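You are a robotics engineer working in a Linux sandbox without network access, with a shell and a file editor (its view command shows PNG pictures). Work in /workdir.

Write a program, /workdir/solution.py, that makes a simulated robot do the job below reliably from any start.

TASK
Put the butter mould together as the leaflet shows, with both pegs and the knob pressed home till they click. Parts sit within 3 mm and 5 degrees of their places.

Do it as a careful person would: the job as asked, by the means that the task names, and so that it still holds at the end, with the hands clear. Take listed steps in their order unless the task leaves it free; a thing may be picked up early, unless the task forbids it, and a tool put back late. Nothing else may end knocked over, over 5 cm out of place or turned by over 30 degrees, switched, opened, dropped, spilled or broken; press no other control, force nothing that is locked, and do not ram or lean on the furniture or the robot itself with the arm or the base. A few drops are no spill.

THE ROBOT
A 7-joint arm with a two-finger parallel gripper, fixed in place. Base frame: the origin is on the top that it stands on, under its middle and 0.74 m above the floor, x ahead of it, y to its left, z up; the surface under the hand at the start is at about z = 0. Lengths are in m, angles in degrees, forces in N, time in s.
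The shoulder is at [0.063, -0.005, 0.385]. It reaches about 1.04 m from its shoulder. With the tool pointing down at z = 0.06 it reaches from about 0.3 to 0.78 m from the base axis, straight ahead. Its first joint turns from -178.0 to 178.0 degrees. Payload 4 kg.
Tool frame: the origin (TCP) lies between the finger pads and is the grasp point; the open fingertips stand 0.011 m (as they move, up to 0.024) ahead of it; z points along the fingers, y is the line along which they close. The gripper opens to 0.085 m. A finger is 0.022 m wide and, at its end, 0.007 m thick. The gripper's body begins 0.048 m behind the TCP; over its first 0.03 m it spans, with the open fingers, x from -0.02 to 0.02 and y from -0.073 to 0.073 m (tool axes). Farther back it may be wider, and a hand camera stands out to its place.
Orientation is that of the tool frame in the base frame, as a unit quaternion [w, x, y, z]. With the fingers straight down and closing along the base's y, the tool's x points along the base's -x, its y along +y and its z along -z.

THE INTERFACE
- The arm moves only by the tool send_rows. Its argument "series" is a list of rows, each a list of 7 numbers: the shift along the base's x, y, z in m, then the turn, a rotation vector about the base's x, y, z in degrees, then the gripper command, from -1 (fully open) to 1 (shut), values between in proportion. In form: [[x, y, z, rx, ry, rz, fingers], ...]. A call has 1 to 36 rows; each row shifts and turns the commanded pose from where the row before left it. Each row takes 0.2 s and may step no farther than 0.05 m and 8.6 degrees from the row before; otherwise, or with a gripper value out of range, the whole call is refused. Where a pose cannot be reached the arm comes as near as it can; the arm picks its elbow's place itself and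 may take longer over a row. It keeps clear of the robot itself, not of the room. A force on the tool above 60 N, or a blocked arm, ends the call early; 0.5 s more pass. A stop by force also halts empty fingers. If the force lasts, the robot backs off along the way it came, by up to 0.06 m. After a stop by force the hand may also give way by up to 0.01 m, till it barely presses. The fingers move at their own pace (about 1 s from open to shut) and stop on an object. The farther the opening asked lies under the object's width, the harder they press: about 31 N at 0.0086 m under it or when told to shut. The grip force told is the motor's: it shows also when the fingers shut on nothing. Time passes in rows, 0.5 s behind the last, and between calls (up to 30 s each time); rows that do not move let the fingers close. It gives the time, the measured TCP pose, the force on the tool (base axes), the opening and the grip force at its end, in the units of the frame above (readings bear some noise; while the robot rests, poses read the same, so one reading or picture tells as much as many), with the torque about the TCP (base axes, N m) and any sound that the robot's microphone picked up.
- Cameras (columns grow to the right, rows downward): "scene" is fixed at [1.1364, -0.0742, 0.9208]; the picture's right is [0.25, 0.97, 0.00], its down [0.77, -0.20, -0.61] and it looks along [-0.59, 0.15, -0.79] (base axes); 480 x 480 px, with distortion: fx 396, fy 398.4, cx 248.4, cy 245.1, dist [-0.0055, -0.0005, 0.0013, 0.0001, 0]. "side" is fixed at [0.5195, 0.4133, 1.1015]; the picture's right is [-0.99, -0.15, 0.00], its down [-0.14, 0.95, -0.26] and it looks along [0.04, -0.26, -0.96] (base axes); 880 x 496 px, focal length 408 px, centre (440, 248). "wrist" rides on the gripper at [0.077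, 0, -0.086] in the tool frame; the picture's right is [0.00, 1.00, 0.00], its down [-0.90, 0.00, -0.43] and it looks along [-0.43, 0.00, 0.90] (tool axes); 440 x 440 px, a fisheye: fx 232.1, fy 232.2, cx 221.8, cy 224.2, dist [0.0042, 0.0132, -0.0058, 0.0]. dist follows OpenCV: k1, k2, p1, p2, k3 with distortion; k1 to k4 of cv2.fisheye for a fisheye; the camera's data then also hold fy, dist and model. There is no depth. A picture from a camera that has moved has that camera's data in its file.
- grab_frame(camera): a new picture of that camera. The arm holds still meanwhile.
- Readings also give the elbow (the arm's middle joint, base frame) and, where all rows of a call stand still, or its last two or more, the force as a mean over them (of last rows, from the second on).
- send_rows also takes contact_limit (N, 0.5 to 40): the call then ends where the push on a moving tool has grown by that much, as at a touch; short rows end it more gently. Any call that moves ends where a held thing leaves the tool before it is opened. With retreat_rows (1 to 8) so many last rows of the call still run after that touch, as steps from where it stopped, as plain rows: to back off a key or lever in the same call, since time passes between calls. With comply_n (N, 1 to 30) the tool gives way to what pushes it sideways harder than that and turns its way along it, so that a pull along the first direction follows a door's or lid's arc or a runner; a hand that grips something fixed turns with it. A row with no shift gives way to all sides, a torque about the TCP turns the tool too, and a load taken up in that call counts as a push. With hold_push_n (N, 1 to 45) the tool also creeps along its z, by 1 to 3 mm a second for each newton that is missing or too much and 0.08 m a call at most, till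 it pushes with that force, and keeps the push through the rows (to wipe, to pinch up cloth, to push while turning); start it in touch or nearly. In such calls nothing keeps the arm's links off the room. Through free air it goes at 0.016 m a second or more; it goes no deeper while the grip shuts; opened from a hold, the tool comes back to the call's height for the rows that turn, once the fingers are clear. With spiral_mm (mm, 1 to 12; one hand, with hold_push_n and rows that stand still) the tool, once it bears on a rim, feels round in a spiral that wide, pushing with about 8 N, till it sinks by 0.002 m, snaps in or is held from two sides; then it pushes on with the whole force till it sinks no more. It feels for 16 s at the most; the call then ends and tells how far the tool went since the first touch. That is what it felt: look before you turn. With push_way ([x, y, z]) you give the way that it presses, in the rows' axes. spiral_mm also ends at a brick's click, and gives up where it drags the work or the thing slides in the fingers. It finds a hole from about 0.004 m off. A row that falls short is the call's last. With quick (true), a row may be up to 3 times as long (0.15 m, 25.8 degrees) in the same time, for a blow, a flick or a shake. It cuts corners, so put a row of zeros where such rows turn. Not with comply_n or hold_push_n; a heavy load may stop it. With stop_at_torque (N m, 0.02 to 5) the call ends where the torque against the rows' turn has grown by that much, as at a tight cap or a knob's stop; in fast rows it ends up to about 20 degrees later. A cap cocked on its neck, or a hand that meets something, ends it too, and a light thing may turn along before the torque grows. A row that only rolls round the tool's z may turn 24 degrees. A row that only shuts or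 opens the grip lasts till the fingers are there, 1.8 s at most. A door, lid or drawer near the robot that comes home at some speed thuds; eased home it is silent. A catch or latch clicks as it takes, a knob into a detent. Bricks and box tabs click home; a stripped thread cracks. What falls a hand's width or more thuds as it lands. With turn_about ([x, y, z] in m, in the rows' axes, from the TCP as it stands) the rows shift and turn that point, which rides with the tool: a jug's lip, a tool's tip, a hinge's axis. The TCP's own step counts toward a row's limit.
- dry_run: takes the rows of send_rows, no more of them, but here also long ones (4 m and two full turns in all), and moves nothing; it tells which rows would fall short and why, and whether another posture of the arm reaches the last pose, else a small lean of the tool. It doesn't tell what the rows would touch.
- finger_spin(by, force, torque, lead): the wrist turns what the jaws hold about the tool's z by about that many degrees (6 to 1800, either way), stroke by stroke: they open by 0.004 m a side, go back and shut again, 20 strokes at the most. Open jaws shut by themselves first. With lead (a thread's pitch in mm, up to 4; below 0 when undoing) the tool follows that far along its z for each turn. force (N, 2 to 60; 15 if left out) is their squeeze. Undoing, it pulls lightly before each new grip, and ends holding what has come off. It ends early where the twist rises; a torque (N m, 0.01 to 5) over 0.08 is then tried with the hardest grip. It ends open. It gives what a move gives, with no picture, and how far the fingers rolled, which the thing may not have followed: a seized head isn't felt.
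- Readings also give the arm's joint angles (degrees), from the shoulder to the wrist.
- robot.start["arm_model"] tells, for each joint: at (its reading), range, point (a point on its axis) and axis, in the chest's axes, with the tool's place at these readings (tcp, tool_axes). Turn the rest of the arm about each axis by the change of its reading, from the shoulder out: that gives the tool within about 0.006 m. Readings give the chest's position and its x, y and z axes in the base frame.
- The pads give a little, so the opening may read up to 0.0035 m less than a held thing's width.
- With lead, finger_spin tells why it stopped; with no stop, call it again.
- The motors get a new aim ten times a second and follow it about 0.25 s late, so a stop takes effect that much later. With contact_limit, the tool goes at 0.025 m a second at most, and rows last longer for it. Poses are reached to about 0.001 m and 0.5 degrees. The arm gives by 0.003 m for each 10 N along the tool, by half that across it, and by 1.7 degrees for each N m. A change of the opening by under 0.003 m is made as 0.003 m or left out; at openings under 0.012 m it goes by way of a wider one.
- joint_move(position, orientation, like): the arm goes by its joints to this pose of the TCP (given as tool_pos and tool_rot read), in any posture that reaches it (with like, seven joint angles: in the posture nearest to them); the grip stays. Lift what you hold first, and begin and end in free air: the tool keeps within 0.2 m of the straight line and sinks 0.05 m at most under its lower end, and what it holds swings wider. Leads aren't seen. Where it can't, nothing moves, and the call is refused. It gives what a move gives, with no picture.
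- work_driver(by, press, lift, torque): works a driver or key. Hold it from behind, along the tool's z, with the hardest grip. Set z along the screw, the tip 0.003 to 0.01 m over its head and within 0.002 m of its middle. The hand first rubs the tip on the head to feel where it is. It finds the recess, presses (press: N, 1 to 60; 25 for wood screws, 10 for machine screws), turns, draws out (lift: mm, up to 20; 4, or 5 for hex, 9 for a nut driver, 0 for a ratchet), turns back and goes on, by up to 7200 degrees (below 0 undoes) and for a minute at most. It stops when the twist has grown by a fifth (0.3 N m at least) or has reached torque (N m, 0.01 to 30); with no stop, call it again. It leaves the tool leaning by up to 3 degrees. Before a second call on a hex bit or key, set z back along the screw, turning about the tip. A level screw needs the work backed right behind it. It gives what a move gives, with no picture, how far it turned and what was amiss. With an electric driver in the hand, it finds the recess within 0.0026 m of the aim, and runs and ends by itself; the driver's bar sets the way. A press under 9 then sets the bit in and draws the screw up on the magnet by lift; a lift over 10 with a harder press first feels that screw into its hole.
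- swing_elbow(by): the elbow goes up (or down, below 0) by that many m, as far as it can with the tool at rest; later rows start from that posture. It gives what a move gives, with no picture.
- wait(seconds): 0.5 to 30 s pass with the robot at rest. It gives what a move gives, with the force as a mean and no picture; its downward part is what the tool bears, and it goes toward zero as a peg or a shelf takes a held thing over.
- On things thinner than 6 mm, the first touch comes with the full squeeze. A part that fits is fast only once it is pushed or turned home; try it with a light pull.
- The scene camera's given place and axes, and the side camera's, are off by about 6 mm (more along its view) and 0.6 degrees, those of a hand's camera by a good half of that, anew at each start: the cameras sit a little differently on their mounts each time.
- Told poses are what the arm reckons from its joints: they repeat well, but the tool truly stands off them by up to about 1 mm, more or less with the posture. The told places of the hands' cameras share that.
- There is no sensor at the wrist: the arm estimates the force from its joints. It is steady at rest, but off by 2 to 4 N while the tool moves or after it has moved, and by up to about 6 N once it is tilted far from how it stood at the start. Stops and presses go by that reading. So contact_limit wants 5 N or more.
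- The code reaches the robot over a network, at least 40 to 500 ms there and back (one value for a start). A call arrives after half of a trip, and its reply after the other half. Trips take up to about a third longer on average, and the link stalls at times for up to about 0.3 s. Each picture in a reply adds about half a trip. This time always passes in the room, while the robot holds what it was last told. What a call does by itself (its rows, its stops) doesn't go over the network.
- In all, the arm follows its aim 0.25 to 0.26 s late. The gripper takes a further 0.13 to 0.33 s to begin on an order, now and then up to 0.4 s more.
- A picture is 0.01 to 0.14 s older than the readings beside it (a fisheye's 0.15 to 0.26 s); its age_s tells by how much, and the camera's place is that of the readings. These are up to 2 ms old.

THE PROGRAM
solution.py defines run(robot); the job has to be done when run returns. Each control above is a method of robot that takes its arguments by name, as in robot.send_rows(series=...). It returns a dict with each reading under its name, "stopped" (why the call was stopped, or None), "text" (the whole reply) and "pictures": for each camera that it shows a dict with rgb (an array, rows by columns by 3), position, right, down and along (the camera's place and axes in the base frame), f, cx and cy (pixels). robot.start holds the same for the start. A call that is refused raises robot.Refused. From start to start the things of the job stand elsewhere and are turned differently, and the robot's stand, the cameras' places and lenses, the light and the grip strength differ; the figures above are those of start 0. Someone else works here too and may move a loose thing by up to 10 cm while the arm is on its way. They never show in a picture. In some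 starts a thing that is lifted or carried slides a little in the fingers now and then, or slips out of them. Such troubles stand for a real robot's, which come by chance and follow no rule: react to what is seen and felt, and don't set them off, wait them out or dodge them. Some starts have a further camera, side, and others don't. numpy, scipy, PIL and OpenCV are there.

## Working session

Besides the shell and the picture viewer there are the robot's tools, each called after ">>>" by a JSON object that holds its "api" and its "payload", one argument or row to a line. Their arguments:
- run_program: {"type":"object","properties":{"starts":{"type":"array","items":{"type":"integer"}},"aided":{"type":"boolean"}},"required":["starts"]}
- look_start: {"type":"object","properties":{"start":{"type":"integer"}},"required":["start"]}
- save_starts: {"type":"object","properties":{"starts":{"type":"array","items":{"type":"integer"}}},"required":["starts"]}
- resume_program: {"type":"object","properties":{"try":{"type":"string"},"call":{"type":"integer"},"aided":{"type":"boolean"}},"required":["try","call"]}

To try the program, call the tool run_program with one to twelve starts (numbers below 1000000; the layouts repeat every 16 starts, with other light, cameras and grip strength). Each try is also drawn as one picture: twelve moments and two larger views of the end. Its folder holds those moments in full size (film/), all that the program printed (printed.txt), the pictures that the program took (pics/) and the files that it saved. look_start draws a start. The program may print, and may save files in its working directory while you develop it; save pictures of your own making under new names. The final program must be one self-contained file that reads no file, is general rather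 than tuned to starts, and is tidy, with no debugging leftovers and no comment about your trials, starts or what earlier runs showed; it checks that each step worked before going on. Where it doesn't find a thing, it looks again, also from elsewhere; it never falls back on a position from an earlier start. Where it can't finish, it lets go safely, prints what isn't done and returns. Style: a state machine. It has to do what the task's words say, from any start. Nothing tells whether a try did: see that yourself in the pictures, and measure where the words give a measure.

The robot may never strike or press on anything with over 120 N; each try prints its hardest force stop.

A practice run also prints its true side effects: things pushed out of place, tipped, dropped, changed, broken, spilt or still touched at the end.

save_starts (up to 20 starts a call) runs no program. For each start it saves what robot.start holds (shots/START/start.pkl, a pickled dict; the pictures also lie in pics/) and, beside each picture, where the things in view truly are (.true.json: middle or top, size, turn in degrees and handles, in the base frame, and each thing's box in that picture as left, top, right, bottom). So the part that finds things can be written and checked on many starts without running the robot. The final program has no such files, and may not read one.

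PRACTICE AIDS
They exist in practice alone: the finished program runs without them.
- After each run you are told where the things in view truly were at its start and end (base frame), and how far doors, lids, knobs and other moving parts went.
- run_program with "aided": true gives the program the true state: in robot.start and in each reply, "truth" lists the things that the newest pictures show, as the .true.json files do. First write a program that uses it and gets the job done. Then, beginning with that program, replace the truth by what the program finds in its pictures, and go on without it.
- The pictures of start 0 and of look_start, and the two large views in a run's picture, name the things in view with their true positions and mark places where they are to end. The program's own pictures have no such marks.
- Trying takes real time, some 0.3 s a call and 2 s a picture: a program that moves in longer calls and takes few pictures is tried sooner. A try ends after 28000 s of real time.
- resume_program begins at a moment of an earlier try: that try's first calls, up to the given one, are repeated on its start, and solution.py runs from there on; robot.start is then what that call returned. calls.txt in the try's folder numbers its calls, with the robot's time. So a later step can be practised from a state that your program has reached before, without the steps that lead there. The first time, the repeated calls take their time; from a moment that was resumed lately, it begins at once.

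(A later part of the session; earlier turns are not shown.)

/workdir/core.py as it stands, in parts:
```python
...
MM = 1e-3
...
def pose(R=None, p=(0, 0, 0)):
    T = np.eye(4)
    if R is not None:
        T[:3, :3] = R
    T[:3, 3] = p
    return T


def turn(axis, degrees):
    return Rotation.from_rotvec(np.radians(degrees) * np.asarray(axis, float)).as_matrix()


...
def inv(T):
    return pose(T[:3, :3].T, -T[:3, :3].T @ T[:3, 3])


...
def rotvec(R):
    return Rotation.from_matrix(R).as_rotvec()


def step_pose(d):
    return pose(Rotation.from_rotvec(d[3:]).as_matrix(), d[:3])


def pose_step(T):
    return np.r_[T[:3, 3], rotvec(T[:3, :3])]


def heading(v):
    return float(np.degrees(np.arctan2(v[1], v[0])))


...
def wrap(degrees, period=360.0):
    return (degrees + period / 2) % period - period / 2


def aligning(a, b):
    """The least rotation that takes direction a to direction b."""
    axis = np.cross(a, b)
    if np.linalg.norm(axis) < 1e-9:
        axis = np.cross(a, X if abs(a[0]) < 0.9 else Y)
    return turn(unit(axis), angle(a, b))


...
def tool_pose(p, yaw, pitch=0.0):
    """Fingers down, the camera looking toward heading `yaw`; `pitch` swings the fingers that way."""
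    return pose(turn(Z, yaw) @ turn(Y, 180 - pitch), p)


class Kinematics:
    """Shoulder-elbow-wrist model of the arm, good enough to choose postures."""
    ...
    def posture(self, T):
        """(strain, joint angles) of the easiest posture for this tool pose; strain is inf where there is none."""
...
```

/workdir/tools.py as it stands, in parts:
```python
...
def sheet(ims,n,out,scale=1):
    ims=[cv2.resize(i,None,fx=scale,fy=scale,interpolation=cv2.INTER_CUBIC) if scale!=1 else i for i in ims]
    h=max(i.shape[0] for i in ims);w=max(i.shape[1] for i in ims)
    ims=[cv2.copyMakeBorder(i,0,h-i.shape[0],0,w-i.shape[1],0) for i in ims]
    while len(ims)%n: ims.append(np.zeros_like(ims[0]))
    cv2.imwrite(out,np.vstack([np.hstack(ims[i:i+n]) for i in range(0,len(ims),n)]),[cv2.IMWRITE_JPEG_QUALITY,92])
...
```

```bash
cd /workdir; cat src/30_vision.py src/40_arm.py build.py
```

```text
# ---------------------------------------------------------------- pictures

class View:
    """One picture with its camera. For the hand's camera, `mount` corrects the told place."""

    def __init__(self, picture, mount=None, tool=None, opening=None):
        self.rgb = np.asarray(picture["rgb"])
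        axes = np.c_[picture["right"], picture["down"], picture["along"]]
        self.told = pose(Rotation.from_matrix(axes).as_matrix(), picture["position"])
        self.mount = np.eye(4) if mount is None else mount
        self.focal = np.array([picture["f"], picture.get("fy", picture["f"])], float)
        self.centre = np.array([picture["cx"], picture["cy"]], float)
        self.dist = np.asarray(picture.get("dist", np.zeros(5)), float)
        self.fisheye = picture.get("model") == "fisheye"
        self.tool, self.opening = tool, opening
        self.image = cv2.GaussianBlur(self.rgb.astype(np.float32), (0, 0), 0.6)

    @property
    def T(self):
        return self.told @ self.mount

    def project(self, P):
        x, y, z = np.moveaxis(apply(inv(self.T), P), -1, 0)
        d = self.dist
        if self.fisheye:
            r = np.maximum(np.hypot(x, y), 1e-12)
            a = np.arctan2(r, z)
            s = a * (1 + a ** 2 * (d[0] + a ** 2 * (d[1] + a ** 2 * (d[2] + a ** 2 * d[3])))) / r
            s = np.where(a < 1.3, s, 10 / r)
            return np.stack([x * s, y * s], -1) * self.focal + self.centre
        x, y = x / np.maximum(z, 1e-3), y / np.maximum(z, 1e-3)
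        r2 = np.minimum(x * x + y * y, 2)
        k = 1 + r2 * (d[0] + r2 * (d[1] + r2 * d[4]))
        q = [x * k + 2 * d[2] * x * y + d[3] * (r2 + 2 * x * x), y * k + d[2] * (r2 + 2 * y * y) + 2 * d[3] * x * y]
        return np.stack(q, -1) * self.focal + self.centre

    def inside(self, q, margin=4):
        h, w = self.rgb.shape[:2]
        ok = (q[..., 0] > margin) & (q[..., 0] < w - margin) & (q[..., 1] > margin) & (q[..., 1] < h - margin)
        if self.fisheye:
            ok &= np.linalg.norm(q - self.centre, axis=-1) < 0.53 * w
        return ok


def sample(image, q):
    q = np.asarray(q, np.float32)
    flat = q.reshape(-1, 2)
    rows = np.resize(flat, (-(-max(len(flat), 1) // 1024), 1024, 2))
    out = cv2.remap(image, rows, None, cv2.INTER_LINEAR, borderMode=cv2.BORDER_REPLICATE)
    return out.reshape((-1,) + image.shape[2:])[:len(flat)].reshape(q.shape[:-1] + image.shape[2:])


def visible_contour(view, shape, T, others):
    """The shape's contour at pose T, less what other bodies hide and what runs too close to tell apart."""
    eye = view.T[:3, 3]
    local, tangent = shape.contour(apply(inv(T), eye))
    P = apply(T, local)
    q = view.project(P)
    keep = view.inside(q)
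    for other, at, slack in others:
        back = inv(at)
        keep[keep] = ~other.hides(apply(back, P[keep]), apply(back, eye), slack)
    local, P, q, tangent = local[keep], P[keep], q[keep], tangent[keep]
    along = view.project(P + tangent @ T[:3, :3].T * 0.2 * MM) - q
    scale = view.focal[0] * 0.2 * MM / np.linalg.norm(P - eye, axis=1)
    keep = np.linalg.norm(along, axis=1) > 0.3 * scale
    normal = unit(along)[:, ::-1] * (1, -1)
    if len(q) > 1:
        i, j = cKDTree(q).query_pairs(5.0, output_type="ndarray").T
        gap = np.abs(((q[j] - q[i]) * normal[i]).sum(1))
        crowded = (np.abs((normal[i] * normal[j]).sum(1)) > 0.95) & (gap > 0.9) & (gap < 2.8)
        keep[i[crowded]] = keep[j[crowded]] = False
    return local[keep], tangent[keep], q[keep], normal[keep]


def find_edges(view, q, normal, reach):
    """For each point, the offset (px) along its normal of the likeliest edge, and that edge's strength."""
    s = np.arange(-reach - 1.5, reach + 1.51, 0.5)
    side = normal[:, ::-1] * (1, -1)
    line = q[:, None] + s[None, :, None] * normal[:, None]
    colour = np.mean([sample(view.image, line + k * side[:, None]) for k in (-1.4, 0, 1.4)], axis=0)
    level = (colour[:, 2:] + colour[:, :-2]).mean(2) / 2
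    slope = np.linalg.norm(colour[:, 2:] - colour[:, :-2], axis=2) / np.sqrt(level + 25) * 11
    s = s[1:-1]
    peak = (slope[:, 1:-1] >= slope[:, :-2]) & (slope[:, 1:-1] > slope[:, 2:])
    merit = np.where(peak, np.sqrt(slope[:, 1:-1]) * np.exp(-0.5 * (s[1:-1] / (0.8 * reach)) ** 2), 0)
    k = merit.argmax(1) + 1
    rows = np.arange(len(q))
    a, b, c = slope[rows, k - 1], slope[rows, k], slope[rows, k + 1]
    offset = s[k] + 0.25 * np.clip((a - c) / np.minimum(a - 2 * b + c, -1e-6), -1, 1)
    return offset, np.where(merit.max(1) > 0, b, 0)


def edge_terms(view, shape, T, others, reach):
    """Per contour point: world place, how its picture moves along the normal with it, edge offset, strength."""
    local, _, q, normal = visible_contour(view, shape, T, others)
    P = apply(T, local)
    if not len(P):
        return P, P, np.zeros(0), np.zeros(0)
    offset, strength = find_edges(view, q, normal, reach)
    grad = np.stack([((view.project(P + 1e-5 * e) - q) * normal).sum(1) / 1e-5 for e in np.eye(3)], 1)
    return P, grad, offset, strength


def body_jacobian(T, P, grad):
    R = T[:3, :3]
    return np.c_[grad @ R, np.cross(P - T[:3, 3], grad) @ R]


def edge_weights(offset, strength, reach):
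    return np.clip((strength - 4) / 12, 0, 1) / (1 + (offset / (0.25 * reach)) ** 2) ** 2
# ---------------------------------------------------------------- the arm

def tool_pose(p, yaw, pitch=0.0):
    """Fingers down, the camera looking toward heading `yaw`; `pitch` swings the fingers that way."""
    return pose(turn(Z, yaw) @ turn(Y, 180 - pitch), p)


class Kinematics:
    """Shoulder-elbow-wrist model of the arm, good enough to choose postures."""

    def __init__(self, start):
        model = start["arm_model"]
        points = np.array(model["point"]) + start["chest position"]
        self.shoulder = np.r_[points[0, :2], points[1, 2]]
        self.upper = np.linalg.norm(points[3] - points[1])
        self.fore = np.linalg.norm(points[5] - points[3])
        self.hand = np.linalg.norm(np.array(model["tcp"]) - model["point"][5])
        self.range = np.array(model["range"], float)

    def solve(self, T, swivel=0.0):
        """Joint angles with the elbow swung by `swivel` from upright, and the elbow's and wrist's places."""
        wrist = T[:3, 3] - self.hand * T[:3, 2]
        span = np.linalg.norm(wrist - self.shoulder)
        bend = (span ** 2 - self.upper ** 2 - self.fore ** 2) / (2 * self.upper * self.fore)
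        if abs(bend) >= 1:
            return None
        line = (wrist - self.shoulder) / span
        normal = turn(line, swivel) @ unit(np.cross(Z, line))
        lift = np.arccos((self.upper ** 2 + span ** 2 - self.fore ** 2) / (2 * self.upper * span))
        up = turn(normal, -np.degrees(lift)) @ line
        R = np.c_[np.cross(normal, up), normal, up]
        q4 = np.degrees(np.arccos(bend))
        q1, q2, q3 = self.euler(R)
        q5, q6, q7 = self.euler((R @ turn(Y, q4)).T @ T[:3, :3] @ np.diag([-1.0, -1, 1]))
        return np.array([q1, q2, -q3, q4, -q5, q6, -q7]), self.shoulder + self.upper * up, wrist

    @staticmethod
    def euler(R):
        return np.degrees([np.arctan2(R[1, 2], R[0, 2]), np.arccos(np.clip(R[2, 2], -1, 1)),
                           np.arctan2(R[2, 1], -R[2, 0])])

    def posture(self, T):
        """(strain, joint angles) of the easiest posture for this tool pose; strain is inf where there is none."""
        best = (np.inf, None)
        for swivel in (0, 15, -15, 30, -30):
            found = self.solve(T, swivel)
            if found is None:
                break
            q = found[0]
            room = np.minimum(q - self.range[:, 0], self.range[:, 1] - q)
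            slack = np.r_[room - (10, 5, 10, 3, 25, 6, 8), q[3] - 22, q[5] - 14]
            if slack.min() > 0:
                easy = np.array([15, 15, 15, 6, 40, 12, 20, 25, 20])
                strain = (np.clip(1 - slack / easy, 0, 1) ** 2).sum() + (swivel / 30) ** 2
                if strain < best[0]:
                    best = (strain, q)
                if strain < 0.25:
                    break
        return best
import glob,sys
s='\n\n'.join(open(f).read() for f in sorted(glob.glob('/workdir/src/*.py')))
open('/workdir/core.py','w').write(s)
```

```bash
cd /workdir; cat tools.py meas.py meas2.py meas3.py explib.py
```

```text
import numpy as np, cv2, pickle
def project(cam,P):
    P=np.asarray(P,float)-cam['position']
    x=P@cam['right'];y=P@cam['down'];z=P@cam['along']
    fx=cam['f'];fy=cam.get('fy',fx);d=cam.get('dist')
    if cam.get('model')=='fisheye':
        r=np.hypot(x,y);th=np.arctan2(r,z);t2=th*th
        s=th*(1+t2*(d[0]+t2*(d[1]+t2*(d[2]+t2*d[3]))))/np.maximum(r,1e-12)
        return np.stack([cam['cx']+fx*x*s,cam['cy']+fy*y*s],-1)
    x=x/z;y=y/z
    if d is not None:
        r2=x*x+y*y;k=1+r2*(d[0]+r2*(d[1]+r2*d[4]))
        x,y=x*k+2*d[2]*x*y+d[3]*(r2+2*x*x),y*k+d[2]*(r2+2*y*y)+2*d[3]*x*y
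    return np.stack([cam['cx']+fx*x,cam['cy']+fy*y],-1)
def plane(cam,o,u,v,w,h,res):
    a=(np.arange(int(w/res))+.5)*res-w/2;b=(np.arange(int(h/res))+.5)*res-h/2
    P=np.asarray(o)+a[None,:,None]*np.asarray(u)+b[:,None,None]*np.asarray(v)
    q=project(cam,P).astype(np.float32)
    return cv2.remap(np.ascontiguousarray(cam['rgb'][...,::-1]),q[...,0],q[...,1],cv2.INTER_CUBIC)
def sheet(ims,n,out,scale=1):
    ims=[cv2.resize(i,None,fx=scale,fy=scale,interpolation=cv2.INTER_CUBIC) if scale!=1 else i for i in ims]
    h=max(i.shape[0] for i in ims);w=max(i.shape[1] for i in ims)
    ims=[cv2.copyMakeBorder(i,0,h-i.shape[0],0,w-i.shape[1],0) for i in ims]
    while len(ims)%n: ims.append(np.zeros_like(ims[0]))
    cv2.imwrite(out,np.vstack([np.hstack(ims[i:i+n]) for i in range(0,len(ims),n)]),[cv2.IMWRITE_JPEG_QUALITY,92])
def bgr(c): return np.ascontiguousarray(c['rgb'][...,::-1])
def crop(cam,tgt,w,n=300):
    # virtual pinhole view toward tgt, upright, w metres wide
    tgt=np.asarray(tgt,float); al=tgt-cam['position']; al/=np.linalg.norm(al)
    r=np.cross(al,[0,0,1.]); r/=np.linalg.norm(r); d=np.cross(al,r)
    return plane(cam,tgt,r,d,w,w,w/n*0.9999)
from core import *
import tools,pickle
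from scipy.optimize import least_squares
def base(d):
    s=Shape()
    s.box(-d['mx'],d['mx'],-d['my'],d['my'],0,d['mz'],foot=False)
    s.box(-d['px'],d['px'],-d['py'],d['py'],d['mz'],d['pz'])
    s.rectangle(-d['rx'],d['rx'],-d['ry'],d['ry'],d['pz'])
    for k in (-1,1):
        s.rectangle(-d['gx'],d['gx'],k*d['g0'],k*d['g1'],d['pz'])
        s.box(k*d['ox']-d['ow'],k*d['ox']+d['ow'],-d['oy'],d['oy'],d['pz'],d['oz'])
        s.circle(d['hr'],d['oz'],(k*d['hx'],0))
    return s
def draw(v,items,path=None,sc=3):
    im=cv2.resize(v.rgb[...,::-1].copy(),None,fx=sc,fy=sc,interpolation=cv2.INTER_CUBIC)
    for sh,T,oth in items:
        l,t,q,n=visible_contour(v,sh,T,oth)
        for p in (q+.5)*sc-.5: cv2.circle(im,(int(p[0]*16),int(p[1]*16)),14,(0,0,255),-1,cv2.LINE_AA,4)
    return im
def measure(views,build,d,Ts,free,mount,fitmount=False,sig=(1,1,1,1,1,1),reaches=(8,8,6,4,4,3,3,2.5,2.5),perview=False,others=[]):
    # Ts: list of poses of the same shape; joint fit of dims
    Ts=[T.copy() for T in Ts]; d=dict(d); 
    for it,reach in enumerate(reaches):
        fr=free if it>=2 else []
        sh=build(d); n=6*len(Ts)+6+len(fr); A=[];b=[];W=[]
        alt=[build({**d,k:d[k]+0.2}) for k in fr]
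        for v in views:
            v.mount=mount
            for ti,T in enumerate(Ts):
                oth=[(sh,U,0) for j,U in enumerate(Ts) if j!=ti]+others
                local,tan,q,nm=visible_contour(v,sh,T,oth)
                k=~((q[:,1]>255)&(np.abs(q[:,0]-224)>65))&(q[:,1]<350); local,tan,q,nm=local[k],tan[k],q[k],nm[k]
                if not len(q): continue
                P=apply(T,local); off,st=find_edges(v,q,nm,reach)
                g=np.stack([((v.project(P+1e-5*e)-q)*nm).sum(1)/1e-5 for e in np.eye(3)],1)
                J=np.zeros((len(P),n)); J[:,6*ti:6*ti+6]=body_jacobian(T,P,g)
                if fitmount: J[:,6*len(Ts):6*len(Ts)+6]=-body_jacobian(v.T,P,g)
                eye=apply(inv(T),v.T[:3,3])
                for j,a in enumerate(alt):
                    l2,t2=a.contour(eye); q2=v.project(apply(T,l2))
                    dd,ii=cKDTree(l2).query(local)
                    tt=v.project(apply(T,l2[ii]+t2[ii]*2e-4))-q2[ii]; n2=unit(tt)[:,::-1]*(1,-1); n2*=np.sign((n2*nm).sum(1))[:,None]; n2=unit(n2+nm)
                    x=((q2[ii]-q)*n2).sum(1)/0.2; x[(np.abs((t2[ii]*tan).sum(1))<0.8)|(np.abs(x)>4)]=0
                    J[:,6*len(Ts)+6+j]=x
                A.append(J);b.append(off);W.append(edge_weights(off,st,reach))
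        A=np.concatenate(A);b=np.concatenate(b);W=np.concatenate(W)
        H=A.T@(A*W[:,None])+np.diag(np.r_[np.tile(1/np.array(sig)**2,len(Ts)),np.ones(6)*1e2,np.ones(len(fr))*1.0])
        x=np.linalg.solve(H,A.T@(W*b))
        Ts=[T@step_pose(x[6*i:6*i+6]) for i,T in enumerate(Ts)]
        mount=mount@step_pose(x[6*len(Ts):6*len(Ts)+6])
        for j,k in enumerate(fr): d[k]+=float(np.clip(x[6*len(Ts)+6+j],-1,1))
    for v in views: v.mount=mount
    print('n',len(b),'rms',np.sqrt((W*b*b).sum()/W.sum()).round(3),'inl',np.mean(np.abs(b)<1).round(2))
    print({k:round(x,2) for k,x in d.items()})
    for T in Ts: print('  pos',(T[:3,3]*1e3).round(2),'yaw',round(heading(T[:3,0]),2),'z',T[:3,2].round(4))
    if fitmount: print('mount',(pose_step(mount)[:3]*1e3).round(2),np.degrees(pose_step(mount)[3:]).round(3))
    return d,Ts,mount
if __name__=='__main__':
    S=pickle.load(open('runs/005_start0/shots.pkl','rb'))
    V=[View(s[1]) for s in S[:9]]
    d=dict(mx=120,my=75,mz=20,px=110,py=55,pz=32,rx=30.5,ry=14.5,gx=75.5,g0=26,g1=39,ox=97,ow=11,oy=11,oz=90,hr=4.3,hx=97)
    T=pose(turn(Z,135),(0.516,0.092,0))
    d,Ts,mount=measure(V,base,d,[T],[k for k in d if k!='oz'],np.eye(4),True,sig=(1,1,1,1,1,1),reaches=(10,8,8,8,6,6,4,4,3,3,2.5,2.5))
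    pickle.dump(mount,open('mount0.pkl','wb'))
    tools.sheet([draw(V[i],[(base(d),Ts[0],[])])[250:1000,150:1150] for i in (0,2,4,5)],2,'v/a.jpg')
from meas import *
S=pickle.load(open('runs/005_start0/shots.pkl','rb'))
V=[View(s[1]) for s in S[:9]]
d=dict(mx=120,my=75,mz=20,px=110,py=55,pz=32,rx=30.5,ry=14.5,gx=75.5,g0=26,g1=39,ox=97,ow=11,oy=11,oz=90,hr=4.3,hx=97)
T=pose(turn(Z,135),(0.516,0.092,0))
d,Ts,mount=measure(V,base,d,[T],[k for k in d if k not in('oz','px','py')],np.eye(4),True,sig=(1,1,1,1,1,1),reaches=(10,8,8,8,6,6,4,4,3,3,2.5,2.5))
pickle.dump(mount,open('mount0.pkl','wb'))
for v in V:
    measure([v],base,d,Ts,[],mount,reaches=(3,3,2.5,2.5)) if 0 else None
import io,contextlib
for v in V:
    with contextlib.redirect_stdout(io.StringIO()): _,U,_=measure([v],base,d,Ts,[],mount,reaches=(3,3,2.5,2.5))
    e=pose_step(inv(Ts[0])@U[0]); print((e[:3]*1e3).round(2),np.degrees(e[3:]).round(2))
def wall(L,H,n0,n1,nd,t,up):
    s=Shape()
    o=[(-L,0),(L,0),(L,H),(n1,H),(n1,H-nd),(n0,H-nd),(n0,H),(-n0,H),(-n0,H-nd),(-n1,H-nd),(-n1,H),(-L,H)]
    f=(lambda z:z) if up else (lambda z:H-z)
    for y in (-t,t): s.loop([(x,y,f(z)) for x,z in o])
    for x,z in o: s.line((x,-t,f(z)),(x,t,f(z)))
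    s.solid(-L,L,-t,t,f(0),f(H-nd)).solid(-n0,n0,-t,t,0,H).solid(n1,L,-t,t,0,H).solid(-L,-n1,-t,t,0,H)
    return s
V=[View(s[1]) for s in S[9:16]]
lw=lambda d:wall(d['L'],d['H'],d['n0'],d['n1'],d['nd'],d['t'],True)
sw=lambda d:wall(d['L'],d['H'],d['n0'],d['n1'],d['nd'],d['t'],False)
dl=dict(L=75,H=64,n0=50.5,n1=63.5,nd=29,t=6); ds=dict(L=52,H=58,n0=26,n1=39,nd=29,t=6)
TL=[pose(turn(Z,134),(x,y,.008)) for x,y in ((.676,-.13),(.714,-.093))]
TS=[pose(turn(Z,134),(x,y,.008)) for x,y in ((.753,-.055),(.792,-.017))]
dl,TL,_=measure(V,lw,dl,TL,['L','n0','n1','nd','t'],mount,reaches=(5,5,5,4,4,3,3,2.5,2.5),others=[(sw(ds),T,0) for T in TS])
ds,TS,_=measure(V,sw,ds,TS,['L','n0','n1','nd','t'],mount,reaches=(5,5,5,4,4,3,3,2.5,2.5),others=[(lw(dl),T,0) for T in TL])
def rack(d):
    s=Shape(); s.box(-d['a'],d['a'],-d['b'],d['b'],0,d['h'],foot=False); return s
al=[(lw(dl),T,0) for T in TL]+[(sw(ds),T,0) for T in TS]
dr,TR,_=measure(V,rack,dict(a=90,b=110,h=8),[pose(turn(Z,134),(.734,-.074,0))],['a','b'],mount,reaches=(5,5,5,4,4,3,3,2.5,2.5),others=al)
it=[(a,b,[x for x in al if x[1] is not b]) for a,b,_ in al]+[(rack(dr),TR[0],al)]
tools.sheet([draw(V[i],it)[200:1000,150:1150] for i in (0,1,5,6)],2,'v/a.jpg')
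from meas import *
S=pickle.load(open('runs/005_start0/shots.pkl','rb'))
V=[View(s[1]) for s in S[:9]]
d={'mx': 120.02, 'my': 75.1, 'mz': 18.62, 'px': 110, 'py': 55, 'pz': 32, 'rx': 30.71, 'ry': 14.25, 'gx': 75.47, 'g0': 25.76, 'g1': 38.34, 'ox': 96, 'ow': 10.83, 'oy': 10.75, 'oz': 90, 'hr': 3.78, 'hx': 96}
d,Ts,mount=measure(V,base,d,[pose(turn(Z,135),(0.516,0.093,0))],[k for k in d if k not in('oz','ox','hx')],pickle.load(open('mount0.pkl','rb')),True,reaches=(4,4,3,3,2.5,2.5))
pickle.dump(mount,open('mount0.pkl','wb'))
S=pickle.load(open('runs/006_start0/shots.pkl','rb'))
VV=lambda j:[View(S[k*14+j*2+e][1]) for k in range(3) for e in range(2)]
R=(6,5,5,4,4,3,3,2.5,2.5); out=[]
def show(V,sh,T,w,idx=(0,1,3,5)):
    for i in idx:
        im=draw(V[i],[(sh,T,[])],sc=6); c=((V[i].project(apply(T,sh.pieces[0].centre))+.5)*6).astype(int)
        im=cv2.copyMakeBorder(im,w,w,w,w,0)
        out.append(cv2.resize(im[c[1]:c[1]+2*w,c[0]:c[0]+2*w],(480,480),interpolation=cv2.INTER_AREA))
def block(d): return Shape().box(-d['a'],d['a'],-d['b'],d['b'],d['z0'],20)
V=VV(0); d,T,_=measure(V,block,dict(a=49.5,b=25.5,z0=6),[pose(turn(Z,-30),(.407,.2525,.007))],['a','b','z0'],mount,reaches=(3,3,3,2.5,2.5,2,2)); show(V,block(d),T[0],520)
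def peg(d): return Shape(2).lathe([(d['r0'],0),(d['r'],2),(d['r'],26)]).lathe([(d['R']-.6,d['s']),(d['R'],d['s']+.6),(d['R'],d['c']),((d['R']+d['t'])/2+.7,(d['c']+d['H'])/2+.5),(d['t'],d['H'])])
dp=dict(r0=2.8,r=4,R=9,s=25,c=40,t=5.5,H=45)
V=VV(3); a=np.array([np.cos(np.radians(-47+90)),np.sin(np.radians(-47+90)),0]); 
for sg in (1,):
    ax=np.array([-.66,.75,0]) if 0 else None
import json
# axis from pictures
best=None
for h in range(0,360,15):
    ax=np.array([np.cos(np.radians(h)),np.sin(np.radians(h)),0]); T0=pose(aligning(Z,ax),np.array([.422,.433,.008])-ax*.0225)
    sc=0
    for v in V:
        v.mount=mount; P,g,o,st=edge_terms(v,peg(dp),T0,[],3); sc+=edge_weights(o,st,3).sum()
    if best is None or sc>best[0]: best=(sc,T0)
d,T,_=measure(V,peg,dp,[best[1]],['r0','r','R','s','c','t','H'],mount,reaches=R,sig=(1,1,1,1,1,1e-3)); show(V,peg(d),T[0],260)
def collar(d): 
    s=Shape(2).lathe([(d['R']-.7,0),(d['R'],.7),(d['R'],d['H']-.7),(d['R']-.7,d['H'])]); s.circle(d['r'],d['H']); return s
V=VV(2); d,T,_=measure(V,collar,dict(R=16,r=8.6,H=12),[pose(aligning(Z,unit([.25,.25,.93])),(.4695,.375,.005))],['R','r','H'],mount,reaches=R,sig=(1,1,1,1,1,1e-3)); show(V,collar(d),T[0],220)
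def knob(d): return Shape(2).lathe([(d['f'],0),(d['f'],d['h0']),(d['f']-1.5,d['h0']+1)]).lathe([(d['n'],6),(d['m'],12),(d['R'],d['h1']),(d['R'],d['h2']),(d['q'],26),(8,d['H']-.5),(1,d['H'])])
V=VV(4); dk=dict(f=12,h0=2.5,n=11,m=15.5,R=18,h1=18,h2=22,q=15,H=29)
d,T,_=measure(V,knob,dk,[pose(None,(.311,.437,.007))],['m','R','h1','h2','q','H','f'],mount,reaches=R,sig=(1,1,1,1e-4,1e-4,1e-4)); show(V,knob(d),T[0],240)
sheet=tools.sheet; sheet(out,4,'v/a.jpg'); out.clear()
def plunger(d): return Shape().box(-d['a'],d['a'],-d['b'],d['b'],0,d['h']).lathe([(d['r'],d['h']),(d['r'],d['s']-1),(d['r']-1,d['s'])]).lathe([(d['q'],d['s']),(d['q'],d['H']-1),(d['q']-1,d['H'])])
V=VV(5); d,T,_=measure(V,plunger,dict(a=49.5,b=25.5,h=10,r=8,s=75,q=5,H=87),[pose(turn(Z,135),(.299,.367,.007))],['a','b','h','r','s','q','H'],mount,reaches=R); show(V,plunger(d),T[0],620)
def yoke(d): return Shape().box(-d['a'],d['a'],-d['b'],d['b'],0,12).circle(d['R'],12).circle(d['r'],12,(d['x'],0)).circle(d['r'],12,(-d['x'],0))
V=VV(6); d,T,_=measure(V,yoke,dict(a=110,b=25,R=8.6,r=4.5,x=96),[pose(turn(Z,135),(.281,.261,.015))],['a','b','R','r','x'],mount,reaches=R); show(V,yoke(d),T[0],900)
def board(d): return Shape().box(-d['a'],d['a'],-d['b'],d['b'],0,8,foot=False).box(d['x0'],d['x1'],d['y0'],d['y1'],8,d['h'],foot=False).circle(d['r'],d['h'],(d['h0'],d['hy'])).circle(d['r'],d['h'],(d['h1'],d['hy']))
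V=VV(1)+VV(2)+VV(3)+VV(0); V0=[View(s[1],mount) for s in pickle.load(open('runs/005_start0/shots.pkl','rb'))[16::5]]
d,T,_=measure(V+V0,board,dict(a=120,b=120,x0=-105,x1=-25,y0=-100,y1=-70,h=26,r=4.6,h0=-90,h1=-40,hy=-85),[pose(turn(Z,135),(.343,.323,-.001))],['a','b','x0','x1','y0','y1','h','r','h0','h1','hy'],mount,reaches=(8,8,8,8,6,6)+R); show(V,board(d),T[0],1000,(0,6,8,10))
sheet(out,4,'v/b.jpg')
import numpy as np, cv2, pickle, json
from scipy.spatial.transform import Rotation as Rot
def quat2R(q): return Rot.from_quat([q[1],q[2],q[3],q[0]]).as_matrix()
def R2quat(R):
    q=Rot.from_matrix(R).as_quat(); return [float(q[3]),float(q[0]),float(q[1]),float(q[2])]
def Rz(a): return Rot.from_euler('z',a,degrees=True).as_matrix()
DOWN=np.diag([-1.,1,-1])
CAMP=np.array([0.077,0,-0.086]); CAMR=np.array([[0,1,0],[-0.9026,0,-0.4305],[-0.4305,0,0.9026]]).T
def tool_for_cam(pos,along,down):
    along=np.array(along,float);along/=np.linalg.norm(along)
    down=np.array(down,float);down-=along*(down@along);down/=np.linalg.norm(down)
    right=np.cross(down,along)
    Rc=np.c_[right,down,along]
    R=Rc@CAMR.T
    R=Rot.from_matrix(R).as_matrix()
    return np.array(pos)-R@CAMP,R
class Arm:
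    def __init__(s,robot):
        s.r=robot; s.last=robot.start; s.g=-1; s.shots=[]
        s.p=np.array(s.last['tool_pos']); s.R=quat2R(s.last['tool_rot'])
    def go(s,p,R=None,g=None,step=0.04,**kw):
        p=np.array(p,float); R=s.R if R is None else R
        if g is not None: s.g=g
        rv=Rot.from_matrix(R@s.R.T).as_rotvec(degrees=True); d=p-s.p
        n=int(max(1,np.ceil(np.linalg.norm(d)/step),np.ceil(np.linalg.norm(rv)/8)))
        row=[*map(float,d/n),*map(float,rv/n),float(s.g)]
        while n>0:
            k=min(n,36); s.last=s.r.send_rows(series=[row]*k,**kw); n-=k
        s.p=p; s.R=R
        if np.linalg.norm(p-s.last['tool_pos'])>0.004 or s.last['stopped']:
            print('SHORT',p.round(4),'->',s.last['tool_pos'],s.last['stopped'],s.last['contact_force'],s.last['joint angles'],s.last['gripper_width'])
            s.p=np.array(s.last['tool_pos']); s.R=quat2R(s.last['tool_rot'])
        return s.last
    def shot(s,name,cam='wrist'):
        r=s.r.grab_frame(camera=cam); p=r['pictures'][cam]
        s.shots.append((name,p,s.last['tool_pos'],s.last['tool_rot'],r.get('truth')))
        return p
    def save(s): pickle.dump(s.shots,open('shots.pkl','wb'))
    def look(s,name,tgt,yaw,el,d,lift=None):
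        # camera looks toward heading yaw, el degrees below horizontal
        e=np.radians(el); h=np.array([np.cos(np.radians(yaw)),np.sin(np.radians(yaw)),0])
        al=h*np.cos(e)-np.array([0,0,1])*np.sin(e)
        dn=h*np.sin(e)+np.array([0,0,1])*np.cos(e)
        p,R=tool_for_cam(np.array(tgt)-al*d,al,dn)
        if lift:
            s.go([s.p[0],s.p[1],max(lift,s.p[2])]); 
            y0=getattr(s,'yaw',0); n=int(abs(yaw-y0)//100)+1; p0=s.p.copy()
            for i in range(1,n+1): s.go(p0+(np.array([p[0],p[1],max(lift,p[2])])-p0)*i/n,Rz(y0+(yaw-y0)*i/n)@DOWN)
        s.yaw=yaw
        s.go(p,R); s.go(p,R); return s.shot(name)
```

View /workdir/start0/pics/000_scene.png

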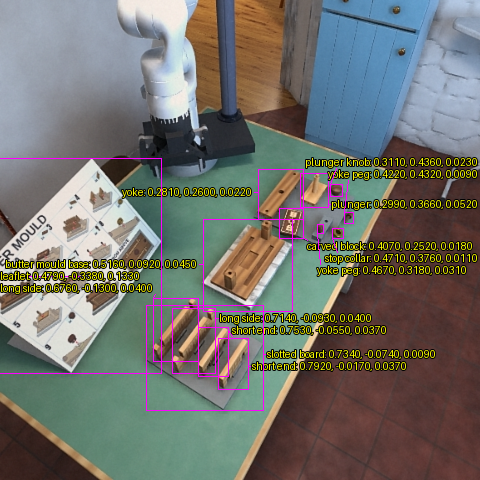

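```bash
cd /workdir; ls shots/0 shots/0/pics runs/005_start0 runs/006_start15 | head -60; python -c "
import json
d=json.load(open('shots/0/pics/000_scene.true.json'))
print(type(d)); 
for t in (d if isinstance(d,list) else d.items()): print(t)
"; cat solution.py | tail -50
```

```text
runs/005_start0:
calls.txt
film
film.png
pics
printed.txt
shots.pkl
solution.py

runs/006_start15:
calls.txt
film
film.png
pics
printed.txt
shots.pkl
solution.py

shots/0:
pics
start.pkl

shots/0/pics:
000_scene.json
000_scene.png
000_scene.true.json
000_side.json
000_side.png
000_side.true.json
000_wrist.json
000_wrist.png
000_wrist.true.json
<class 'dict'>
('time_s', 0.0)
('things', [{'name': 'butter mould base', 'centre': [0.516, 0.092, 0.045], 'size': [0.24, 0.15, 0.09], 'yaw': 135.0, 'tilt': 0, 'foot_top_z': [0.0, 0.09], 'box': [203, 219, 292, 311]}, {'name': 'long side', 'centre': [0.676, -0.13, 0.04], 'size': [0.15, 0.012, 0.064], 'yaw': 134.0, 'tilt': 0, 'foot_top_z': [0.008, 0.072], 'box': [153, 298, 198, 361]}, {'name': 'short end', 'centre': [0.753, -0.055, 0.037], 'size': [0.104, 0.012, 0.058], 'yaw': 134.0, 'tilt': 0, 'foot_top_z': [0.008, 0.066], 'box': [198, 327, 228, 376]}, {'name': 'long side', 'centre': [0.714, -0.093, 0.04], 'size': [0.15, 0.012, 0.064], 'yaw': 134.0, 'tilt': 0, 'foot_top_z': [0.008, 0.072], 'box': [172, 308, 215, 373]}, {'name': 'short end', 'centre': [0.792, -0.017, 0.037], 'size': [0.104, 0.012, 0.058], 'yaw': 134.0, 'tilt': 0, 'foot_top_z': [0.008, 0.066], 'box': [218, 338, 248, 389]}, {'name': 'carved block', 'centre': [0.407, 0.252, 0.018], 'size': [0.099, 0.051, 0.02], 'yaw': -30.0, 'tilt': 0, 'foot_top_z': [0.008, 0.028], 'box': [279, 208, 303, 238]}, {'name': 'plunger', 'centre': [0.299, 0.366, 0.052], 'size': [0.099, 0.051, 0.087], 'yaw': 135.0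, 'tilt': 0, 'foot_top_z': [0.008, 0.095], 'box': [300, 173, 328, 207]}, {'name': 'yoke', 'centre': [0.281, 0.26, 0.022], 'size': [0.22, 0.05, 0.012], 'yaw': 135.0, 'tilt': 0, 'foot_top_z': [0.016, 0.028], 'box': [258, 169, 303, 219]}, {'name': 'stop collar', 'centre': [0.471, 0.376, 0.011], 'size': [0.032, 0.032, 0.012], 'yaw': -61.0, 'tilt': 21, 'foot_top_z': [-0.002, 0.024], 'box': [332, 228, 343, 238]}, {'name': 'yoke peg', 'centre': [0.467, 0.318, 0.031], 'size': [0.018, 0.018, 0.045], 'yaw': 135.0, 'tilt': 0, 'foot_top_z': [0.008, 0.053], 'box': [317, 224, 323, 233]}, {'name': 'yoke peg', 'centre': [0.422, 0.432, 0.009], 'size': [0.018, 0.018, 0.045], 'yaw': -47.0, 'tilt': 90, 'foot_top_z': [0.0, 0.018], 'box': [344, 212, 353, 223]}, {'name': 'plunger knob', 'centre': [0.311, 0.436, 0.023], 'size': [0.036, 0.036, 0.029], 'yaw': -40.0, 'tilt': 0, 'foot_top_z': [0.008, 0.037], 'box': [330, 184, 342, 196]}, {'name': 'leaflet', 'centre': [0.479, -0.338, 0.133], 'size': [0.42, 0.193, 0.265], 'yaw': 143.0, 'tilt': 0, 'foot_top_z': [0.0, 0.265], 'box': [-1, 158, 161, 373]}, {'name': 'slotted board', 'centre': [0.734, -0.074, 0.009], 'size': [0.18, 0.22, 0.018], 'yaw': 134.0, 'tilt': 0, 'foot_top_z': [0.0, 0.018], 'box': [146, 305, 263, 410]}])
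        q1, q2, q3 = self.euler(R)
        q5, q6, q7 = self.euler((R @ turn(Y, q4)).T @ T[:3, :3] @ np.diag([-1.0, -1, 1]))
        return np.array([q1, q2, -q3, q4, -q5, q6, -q7]), self.shoulder + self.upper * up, wrist

    @staticmethod
    def euler(R):
        return np.degrees([np.arctan2(R[1, 2], R[0, 2]), np.arccos(np.clip(R[2, 2], -1, 1)),
                           np.arctan2(R[2, 1], -R[2, 0])])

    def posture(self, T):
        """(strain, joint angles) of the easiest posture for this tool pose; strain is inf where there is none."""
        best = (np.inf, None)
        for swivel in (0, 15, -15, 30, -30):
            found = self.solve(T, swivel)
            if found is None:
                break
            q = found[0]
            room = np.minimum(q - self.range[:, 0], self.range[:, 1] - q)
            slack = np.r_[room - (10, 5, 10, 3, 25, 6, 8), q[3] - 22, q[5] - 14]
            if slack.min() > 0:
                easy = np.array([15, 15, 15, 6, 40, 12, 20, 25, 20])
                strain = (np.clip(1 - slack / easy, 0, 1) ** 2).sum() + (swivel / 30) ** 2
                if strain < best[0]:
                    best = (strain, q)
                if strain < 0.25:
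                    break
        return best
def R2quat(R):
    q=Rotation.from_matrix(R).as_quat(); return [float(q[3]),float(q[0]),float(q[1]),float(q[2])]
def run(robot):
    K=Kinematics(robot.start)
    def meas(r): q=r['tool_rot']; return pose(Rotation.from_quat([q[1],q[2],q[3],q[0]]).as_matrix(),r['tool_pos'])
    def err(r,T):
        M=meas(r); return np.r_[(M[:3,3]-T[:3,3])*1e3,np.degrees(rotvec(M[:3,:3]@T[:3,:3].T))]
    def jm(T):
        s,q=K.posture(T)
        return robot.joint_move(position=[float(x) for x in T[:3,3]],orientation=R2quat(T[:3,:3]),like=[float(x) for x in q])
    np.set_printoptions(precision=2,suppress=True,linewidth=200)
    T0=tool_pose((.52,.1,.22),135)
    for name,n,z,kw in (('1row',1,0,{}),('1row+3',1,3,{}),('8row',8,0,{}),('8row+6',8,6,{}),('cl',1,0,dict(contact_limit=8)),('cl8',8,0,dict(contact_limit=8)),('zero',0,2,{})):
        r=jm(T0); T=T0; E=[err(r,T)]; t0=r['time_s']
        for i in range(10):
            d=(-.012 if i%2==0 else .012) if n else 0
            T=moved(T,(0,0,d))
            r=robot.send_rows(series=[[0,0,d/max(n,1),0,0,0,-1]]*n+[[0,0,0,0,0,0,-1]]*z,**kw); E.append(err(r,T))
        E=np.array(E); print(name,round((r['time_s']-t0)/10,1),'mean',E[1:].mean(0),'sd',E[1:].std(0)); print('   x',E[:,0],'\n   y',E[:,1])
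    E=[]
    for i in range(8):
        T=moved(T0,(0,0,-.012*(i%2))); r=jm(T); E.append(err(r,T))
    E=np.array(E); print('jm',E.mean(0),E.std(0))
```

```bash
cd /workdir; cat >> src/40_arm.py <<'EOF'

    def polar(self, T, roll):
        """The pose as radius, azimuth, height, lean and twist; of the twists, the one nearest the last joint's `roll`."""
        offset = T[:3, 3] - self.shoulder
        azimuth = heading(offset)
        R = turn(Z, -azimuth) @ T[:3, :3]
        lean = aligning(-Z, R[:, 2])
        twist = heading(-lean.T @ R[:, 0])
        return np.r_[np.hypot(*offset[:2]), azimuth, T[2, 3], rotvec(lean), roll + 180 + wrap(twist - roll - 180)]

    def unpolar(self, c):
        R = turn(Z, c[1]) @ Rotation.from_rotvec(c[3:6]).as_matrix() @ tool_pose((0, 0, 0), c[6])[:3, :3]
        return pose(R, np.r_[self.shoulder[:2] + c[0] * turn(Z, c[1])[:2, 0], c[2]])

    def arc(self, A, roll, B):
        """Poses that lead round the shoulder from A to B without winding up the wrist."""
        q = self.posture(B)[1]
        a, b = self.polar(A, roll), self.polar(B, roll if q is None else q[6])
        d = b - a
        length = np.linalg.norm([d[0], np.radians(d[1]) * max(a[0], b[0]), d[2]])
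        turning = abs(d[1]) + abs(d[6]) + np.degrees(np.linalg.norm(d[3:6]))
        n = int(max(length / 0.025, turning / 6)) + 1
        return [self.unpolar(a + d * k / n) for k in range(1, n + 1)]


class Arm:
    """Moves the robot and keeps track of the pose that it was last told."""

    def __init__(self, robot):
        self.robot = robot
        self.kinematics = Kinematics(robot.start)
        self.reading = robot.start
        self.aim = self.measured
        self.grip = -1.0

    @property
    def measured(self):
        w, x, y, z = self.reading["tool_rot"]
        return pose(Rotation.from_quat([x, y, z, w]).as_matrix(), self.reading["tool_pos"])

    @property
    def width(self):
        return self.reading["gripper_width"]

    @property
    def roll(self):
        return self.reading["joint angles"][6]

    def arrived(self, T):
        off = pose_step(inv(T) @ self.measured)
        return np.linalg.norm(off[:3]) < 2.5 * MM and np.degrees(np.linalg.norm(off[3:])) < 2

    def follow(self, poses, **options):
        """Runs through the poses, one to a row; tells whether the last was reached."""
        for first in range(0, len(poses), 36):
            series = []
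            for T in poses[first:first + 36]:
                step = np.r_[T[:3, 3] - self.aim[:3, 3], np.degrees(rotvec(T[:3, :3] @ self.aim[:3, :3].T))]
                series.append([*map(float, step), self.grip])
                self.aim = T
            self.reading = self.robot.send_rows(series=series, **options)
            if self.reading["stopped"] or not self.arrived(self.aim):
                self.aim = self.measured
                return False
        return True

    def line(self, T, pace=0.025, **options):
        d = np.r_[T[:3, 3] - self.aim[:3, 3], rotvec(T[:3, :3] @ self.aim[:3, :3].T)]
        n = int(max(np.linalg.norm(d[:3]) / pace, np.degrees(np.linalg.norm(d[3:])) / 6)) + 1
        steps = [step_pose(d * k / n) for k in range(1, n + 1)]
        return self.follow([pose(S[:3, :3] @ self.aim[:3, :3], self.aim[:3, 3] + S[:3, 3]) for S in steps], **options)

    def swing(self, T):
        """Goes to T by the joints, into an easy posture."""
        q = self.kinematics.posture(T)[1]
        if q is None:
            return False
        x, y, z, w = map(float, Rotation.from_matrix(T[:3, :3]).as_quat())
        try:
            self.reading = self.robot.joint_move(position=T[:3, 3].tolist(), orientation=[w, x, y, z], like=q.tolist())
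        except self.robot.Refused:
            return False
        self.aim = T if self.arrived(T) else self.measured
        return self.aim is T

    def jaws(self, opening):
        self.grip = float(np.clip(1 - 2 * opening / SPAN, -1, 1))
        self.reading = self.robot.send_rows(series=[[0, 0, 0, 0, 0, 0, self.grip]])
EOF
sed -i 's/^def tool_pose(p, yaw/SPAN = 0.0853\n\n\ndef tool_pose(p, yaw/' src/40_arm.py
python build.py
cat core.py > solution.py; cat >> solution.py <<'EOF'
import pickle
def run(robot):
    A=Arm(robot); K=A.kinematics; out=[]
    np.set_printoptions(precision=3,suppress=True,linewidth=200)
    def shot(name,cam='wrist'):
        r=robot.grab_frame(camera=cam); out.append((name,r['pictures'][cam],A.measured,A.width,r.get('truth')))
    T=A.aim.copy(); T[2,3]=0.40; A.line(T)
    first=True
    for r,az in ((.52,-25),(.56,-5),(.45,15),(.38,40),(.36,65),(.36,90)):
        T=K.unpolar(np.r_[r,az,.37 if first else .33,0,0,0,180])
        ok=A.swing(T) if first else A.follow(K.arc(A.aim,A.roll,T))
        first=False
        print(ok,A.reading['time_s'],A.reading['joint angles'],K.posture(T)[1].round(0))
        shot('s%d'%az)
    shot('scene','scene')
    pickle.dump((robot.start,out),open('survey.pkl','wb'))
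EOF
```

```text
(no output)
```

>>> {"api": "run_program", "payload": {
  "starts": [0],
  "aided": true
}}

```text
start 0: the program ran to its end; ended at 24 s after 14 calls; force stops 0; side effects: none; picture: runs/010_start0/film.png
truly, at the start (base frame, m): butter mould base middle [0.516, 0.092, 0.045], turned 135.0 degrees; long side middle [0.676, -0.13, 0.04], turned 134.0 degrees; short end middle [0.753, -0.055, 0.037], turned 134.0 degrees; long side middle [0.714, -0.093, 0.04], turned 134.0 degrees; short end middle [0.792, -0.017, 0.037], turned 134.0 degrees; carved block middle [0.407, 0.252, 0.018], turned -30.0 degrees; plunger middle [0.299, 0.366, 0.052], turned 135.0 degrees; yoke middle [0.281, 0.26, 0.022], turned 135.0 degrees; stop collar middle [0.471, 0.376, 0.011], turned -61.0 degrees; yoke peg middle [0.467, 0.318, 0.031], turned 135.0 degrees; yoke peg middle [0.422, 0.432, 0.009], turned -47.0 degrees; plunger knob middle [0.311, 0.436, 0.023], turned -40.0 degrees; leaflet middle [0.479, -0.338, 0.133], turned 143.0 degrees; slotted board middle [0.734, -0.074, 0.009], turned 134.0 degrees
truly, at the end (base frame, m): butter mould base middle [0.516, 0.092, 0.045], turned 135.0 degrees; long side middle [0.676, -0.13, 0.04], turned 134.0 degrees; short end middle [0.753, -0.055, 0.037], turned 134.0 degrees; long side middle [0.714, -0.093, 0.04], turned 134.0 degrees; short end middle [0.792, -0.017, 0.037], turned 134.0 degrees; carved block middle [0.407, 0.252, 0.018], turned -30.0 degrees; plunger middle [0.299, 0.366, 0.052], turned 135.0 degrees; yoke middle [0.281, 0.26, 0.022], turned 135.0 degrees; stop collar middle [0.471, 0.376, 0.011], turned -61.0 degrees; yoke peg middle [0.467, 0.318, 0.031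], turned 135.0 degrees; yoke peg middle [0.422, 0.432, 0.009], turned -47.0 degrees; plunger knob middle [0.311, 0.436, 0.023], turned -40.0 degrees; butter board middle [0.343, 0.322, 0.013], turned 135.0 degrees
True 10.1 [-24.0, 30.4, 2.1, 72.2, -1.1, 77.5, 1.1] [-25.  30.  -0.  72.  -0.  78.  -0.]
True 12.9 [-7.7, 37.9, -5.1, 66.6, 3.4, 75.8, -2.2] [-5. 37. -0. 67. -0. 75. -0.]
True 15.8 [6.3, 23.8, -12.3, 91.3, 5.5, 65.6, -4.9] [15. 23. -0. 92. -0. 65. -0.]
True 18.7 [22.1, 16.2, -22.8, 103.9, 7.3, 61.4, -7.4] [ 40.  14.  -0. 105.  -0.  61.  -0.]
True 21.3 [38.0, 14.9, -33.2, 107.0, 9.3, 61.0, -10.0] [ 65.  12.  -0. 108.  -0.  60.  -0.]
True 23.7 [56.0, 16.6, -42.8, 106.9, 13.0, 61.3, -14.0] [ 90.  12.  -0. 108.  -0.  60.  -0.]
```

```bash
cd /workdir; python -c "
import pickle,tools
s,o=pickle.load(open('runs/010_start0/survey.pkl','rb'))
tools.sheet([tools.bgr(x[1]) for x in o[:6]],3,'v/a.jpg',1.15)
"
```

```text
(no output)
```

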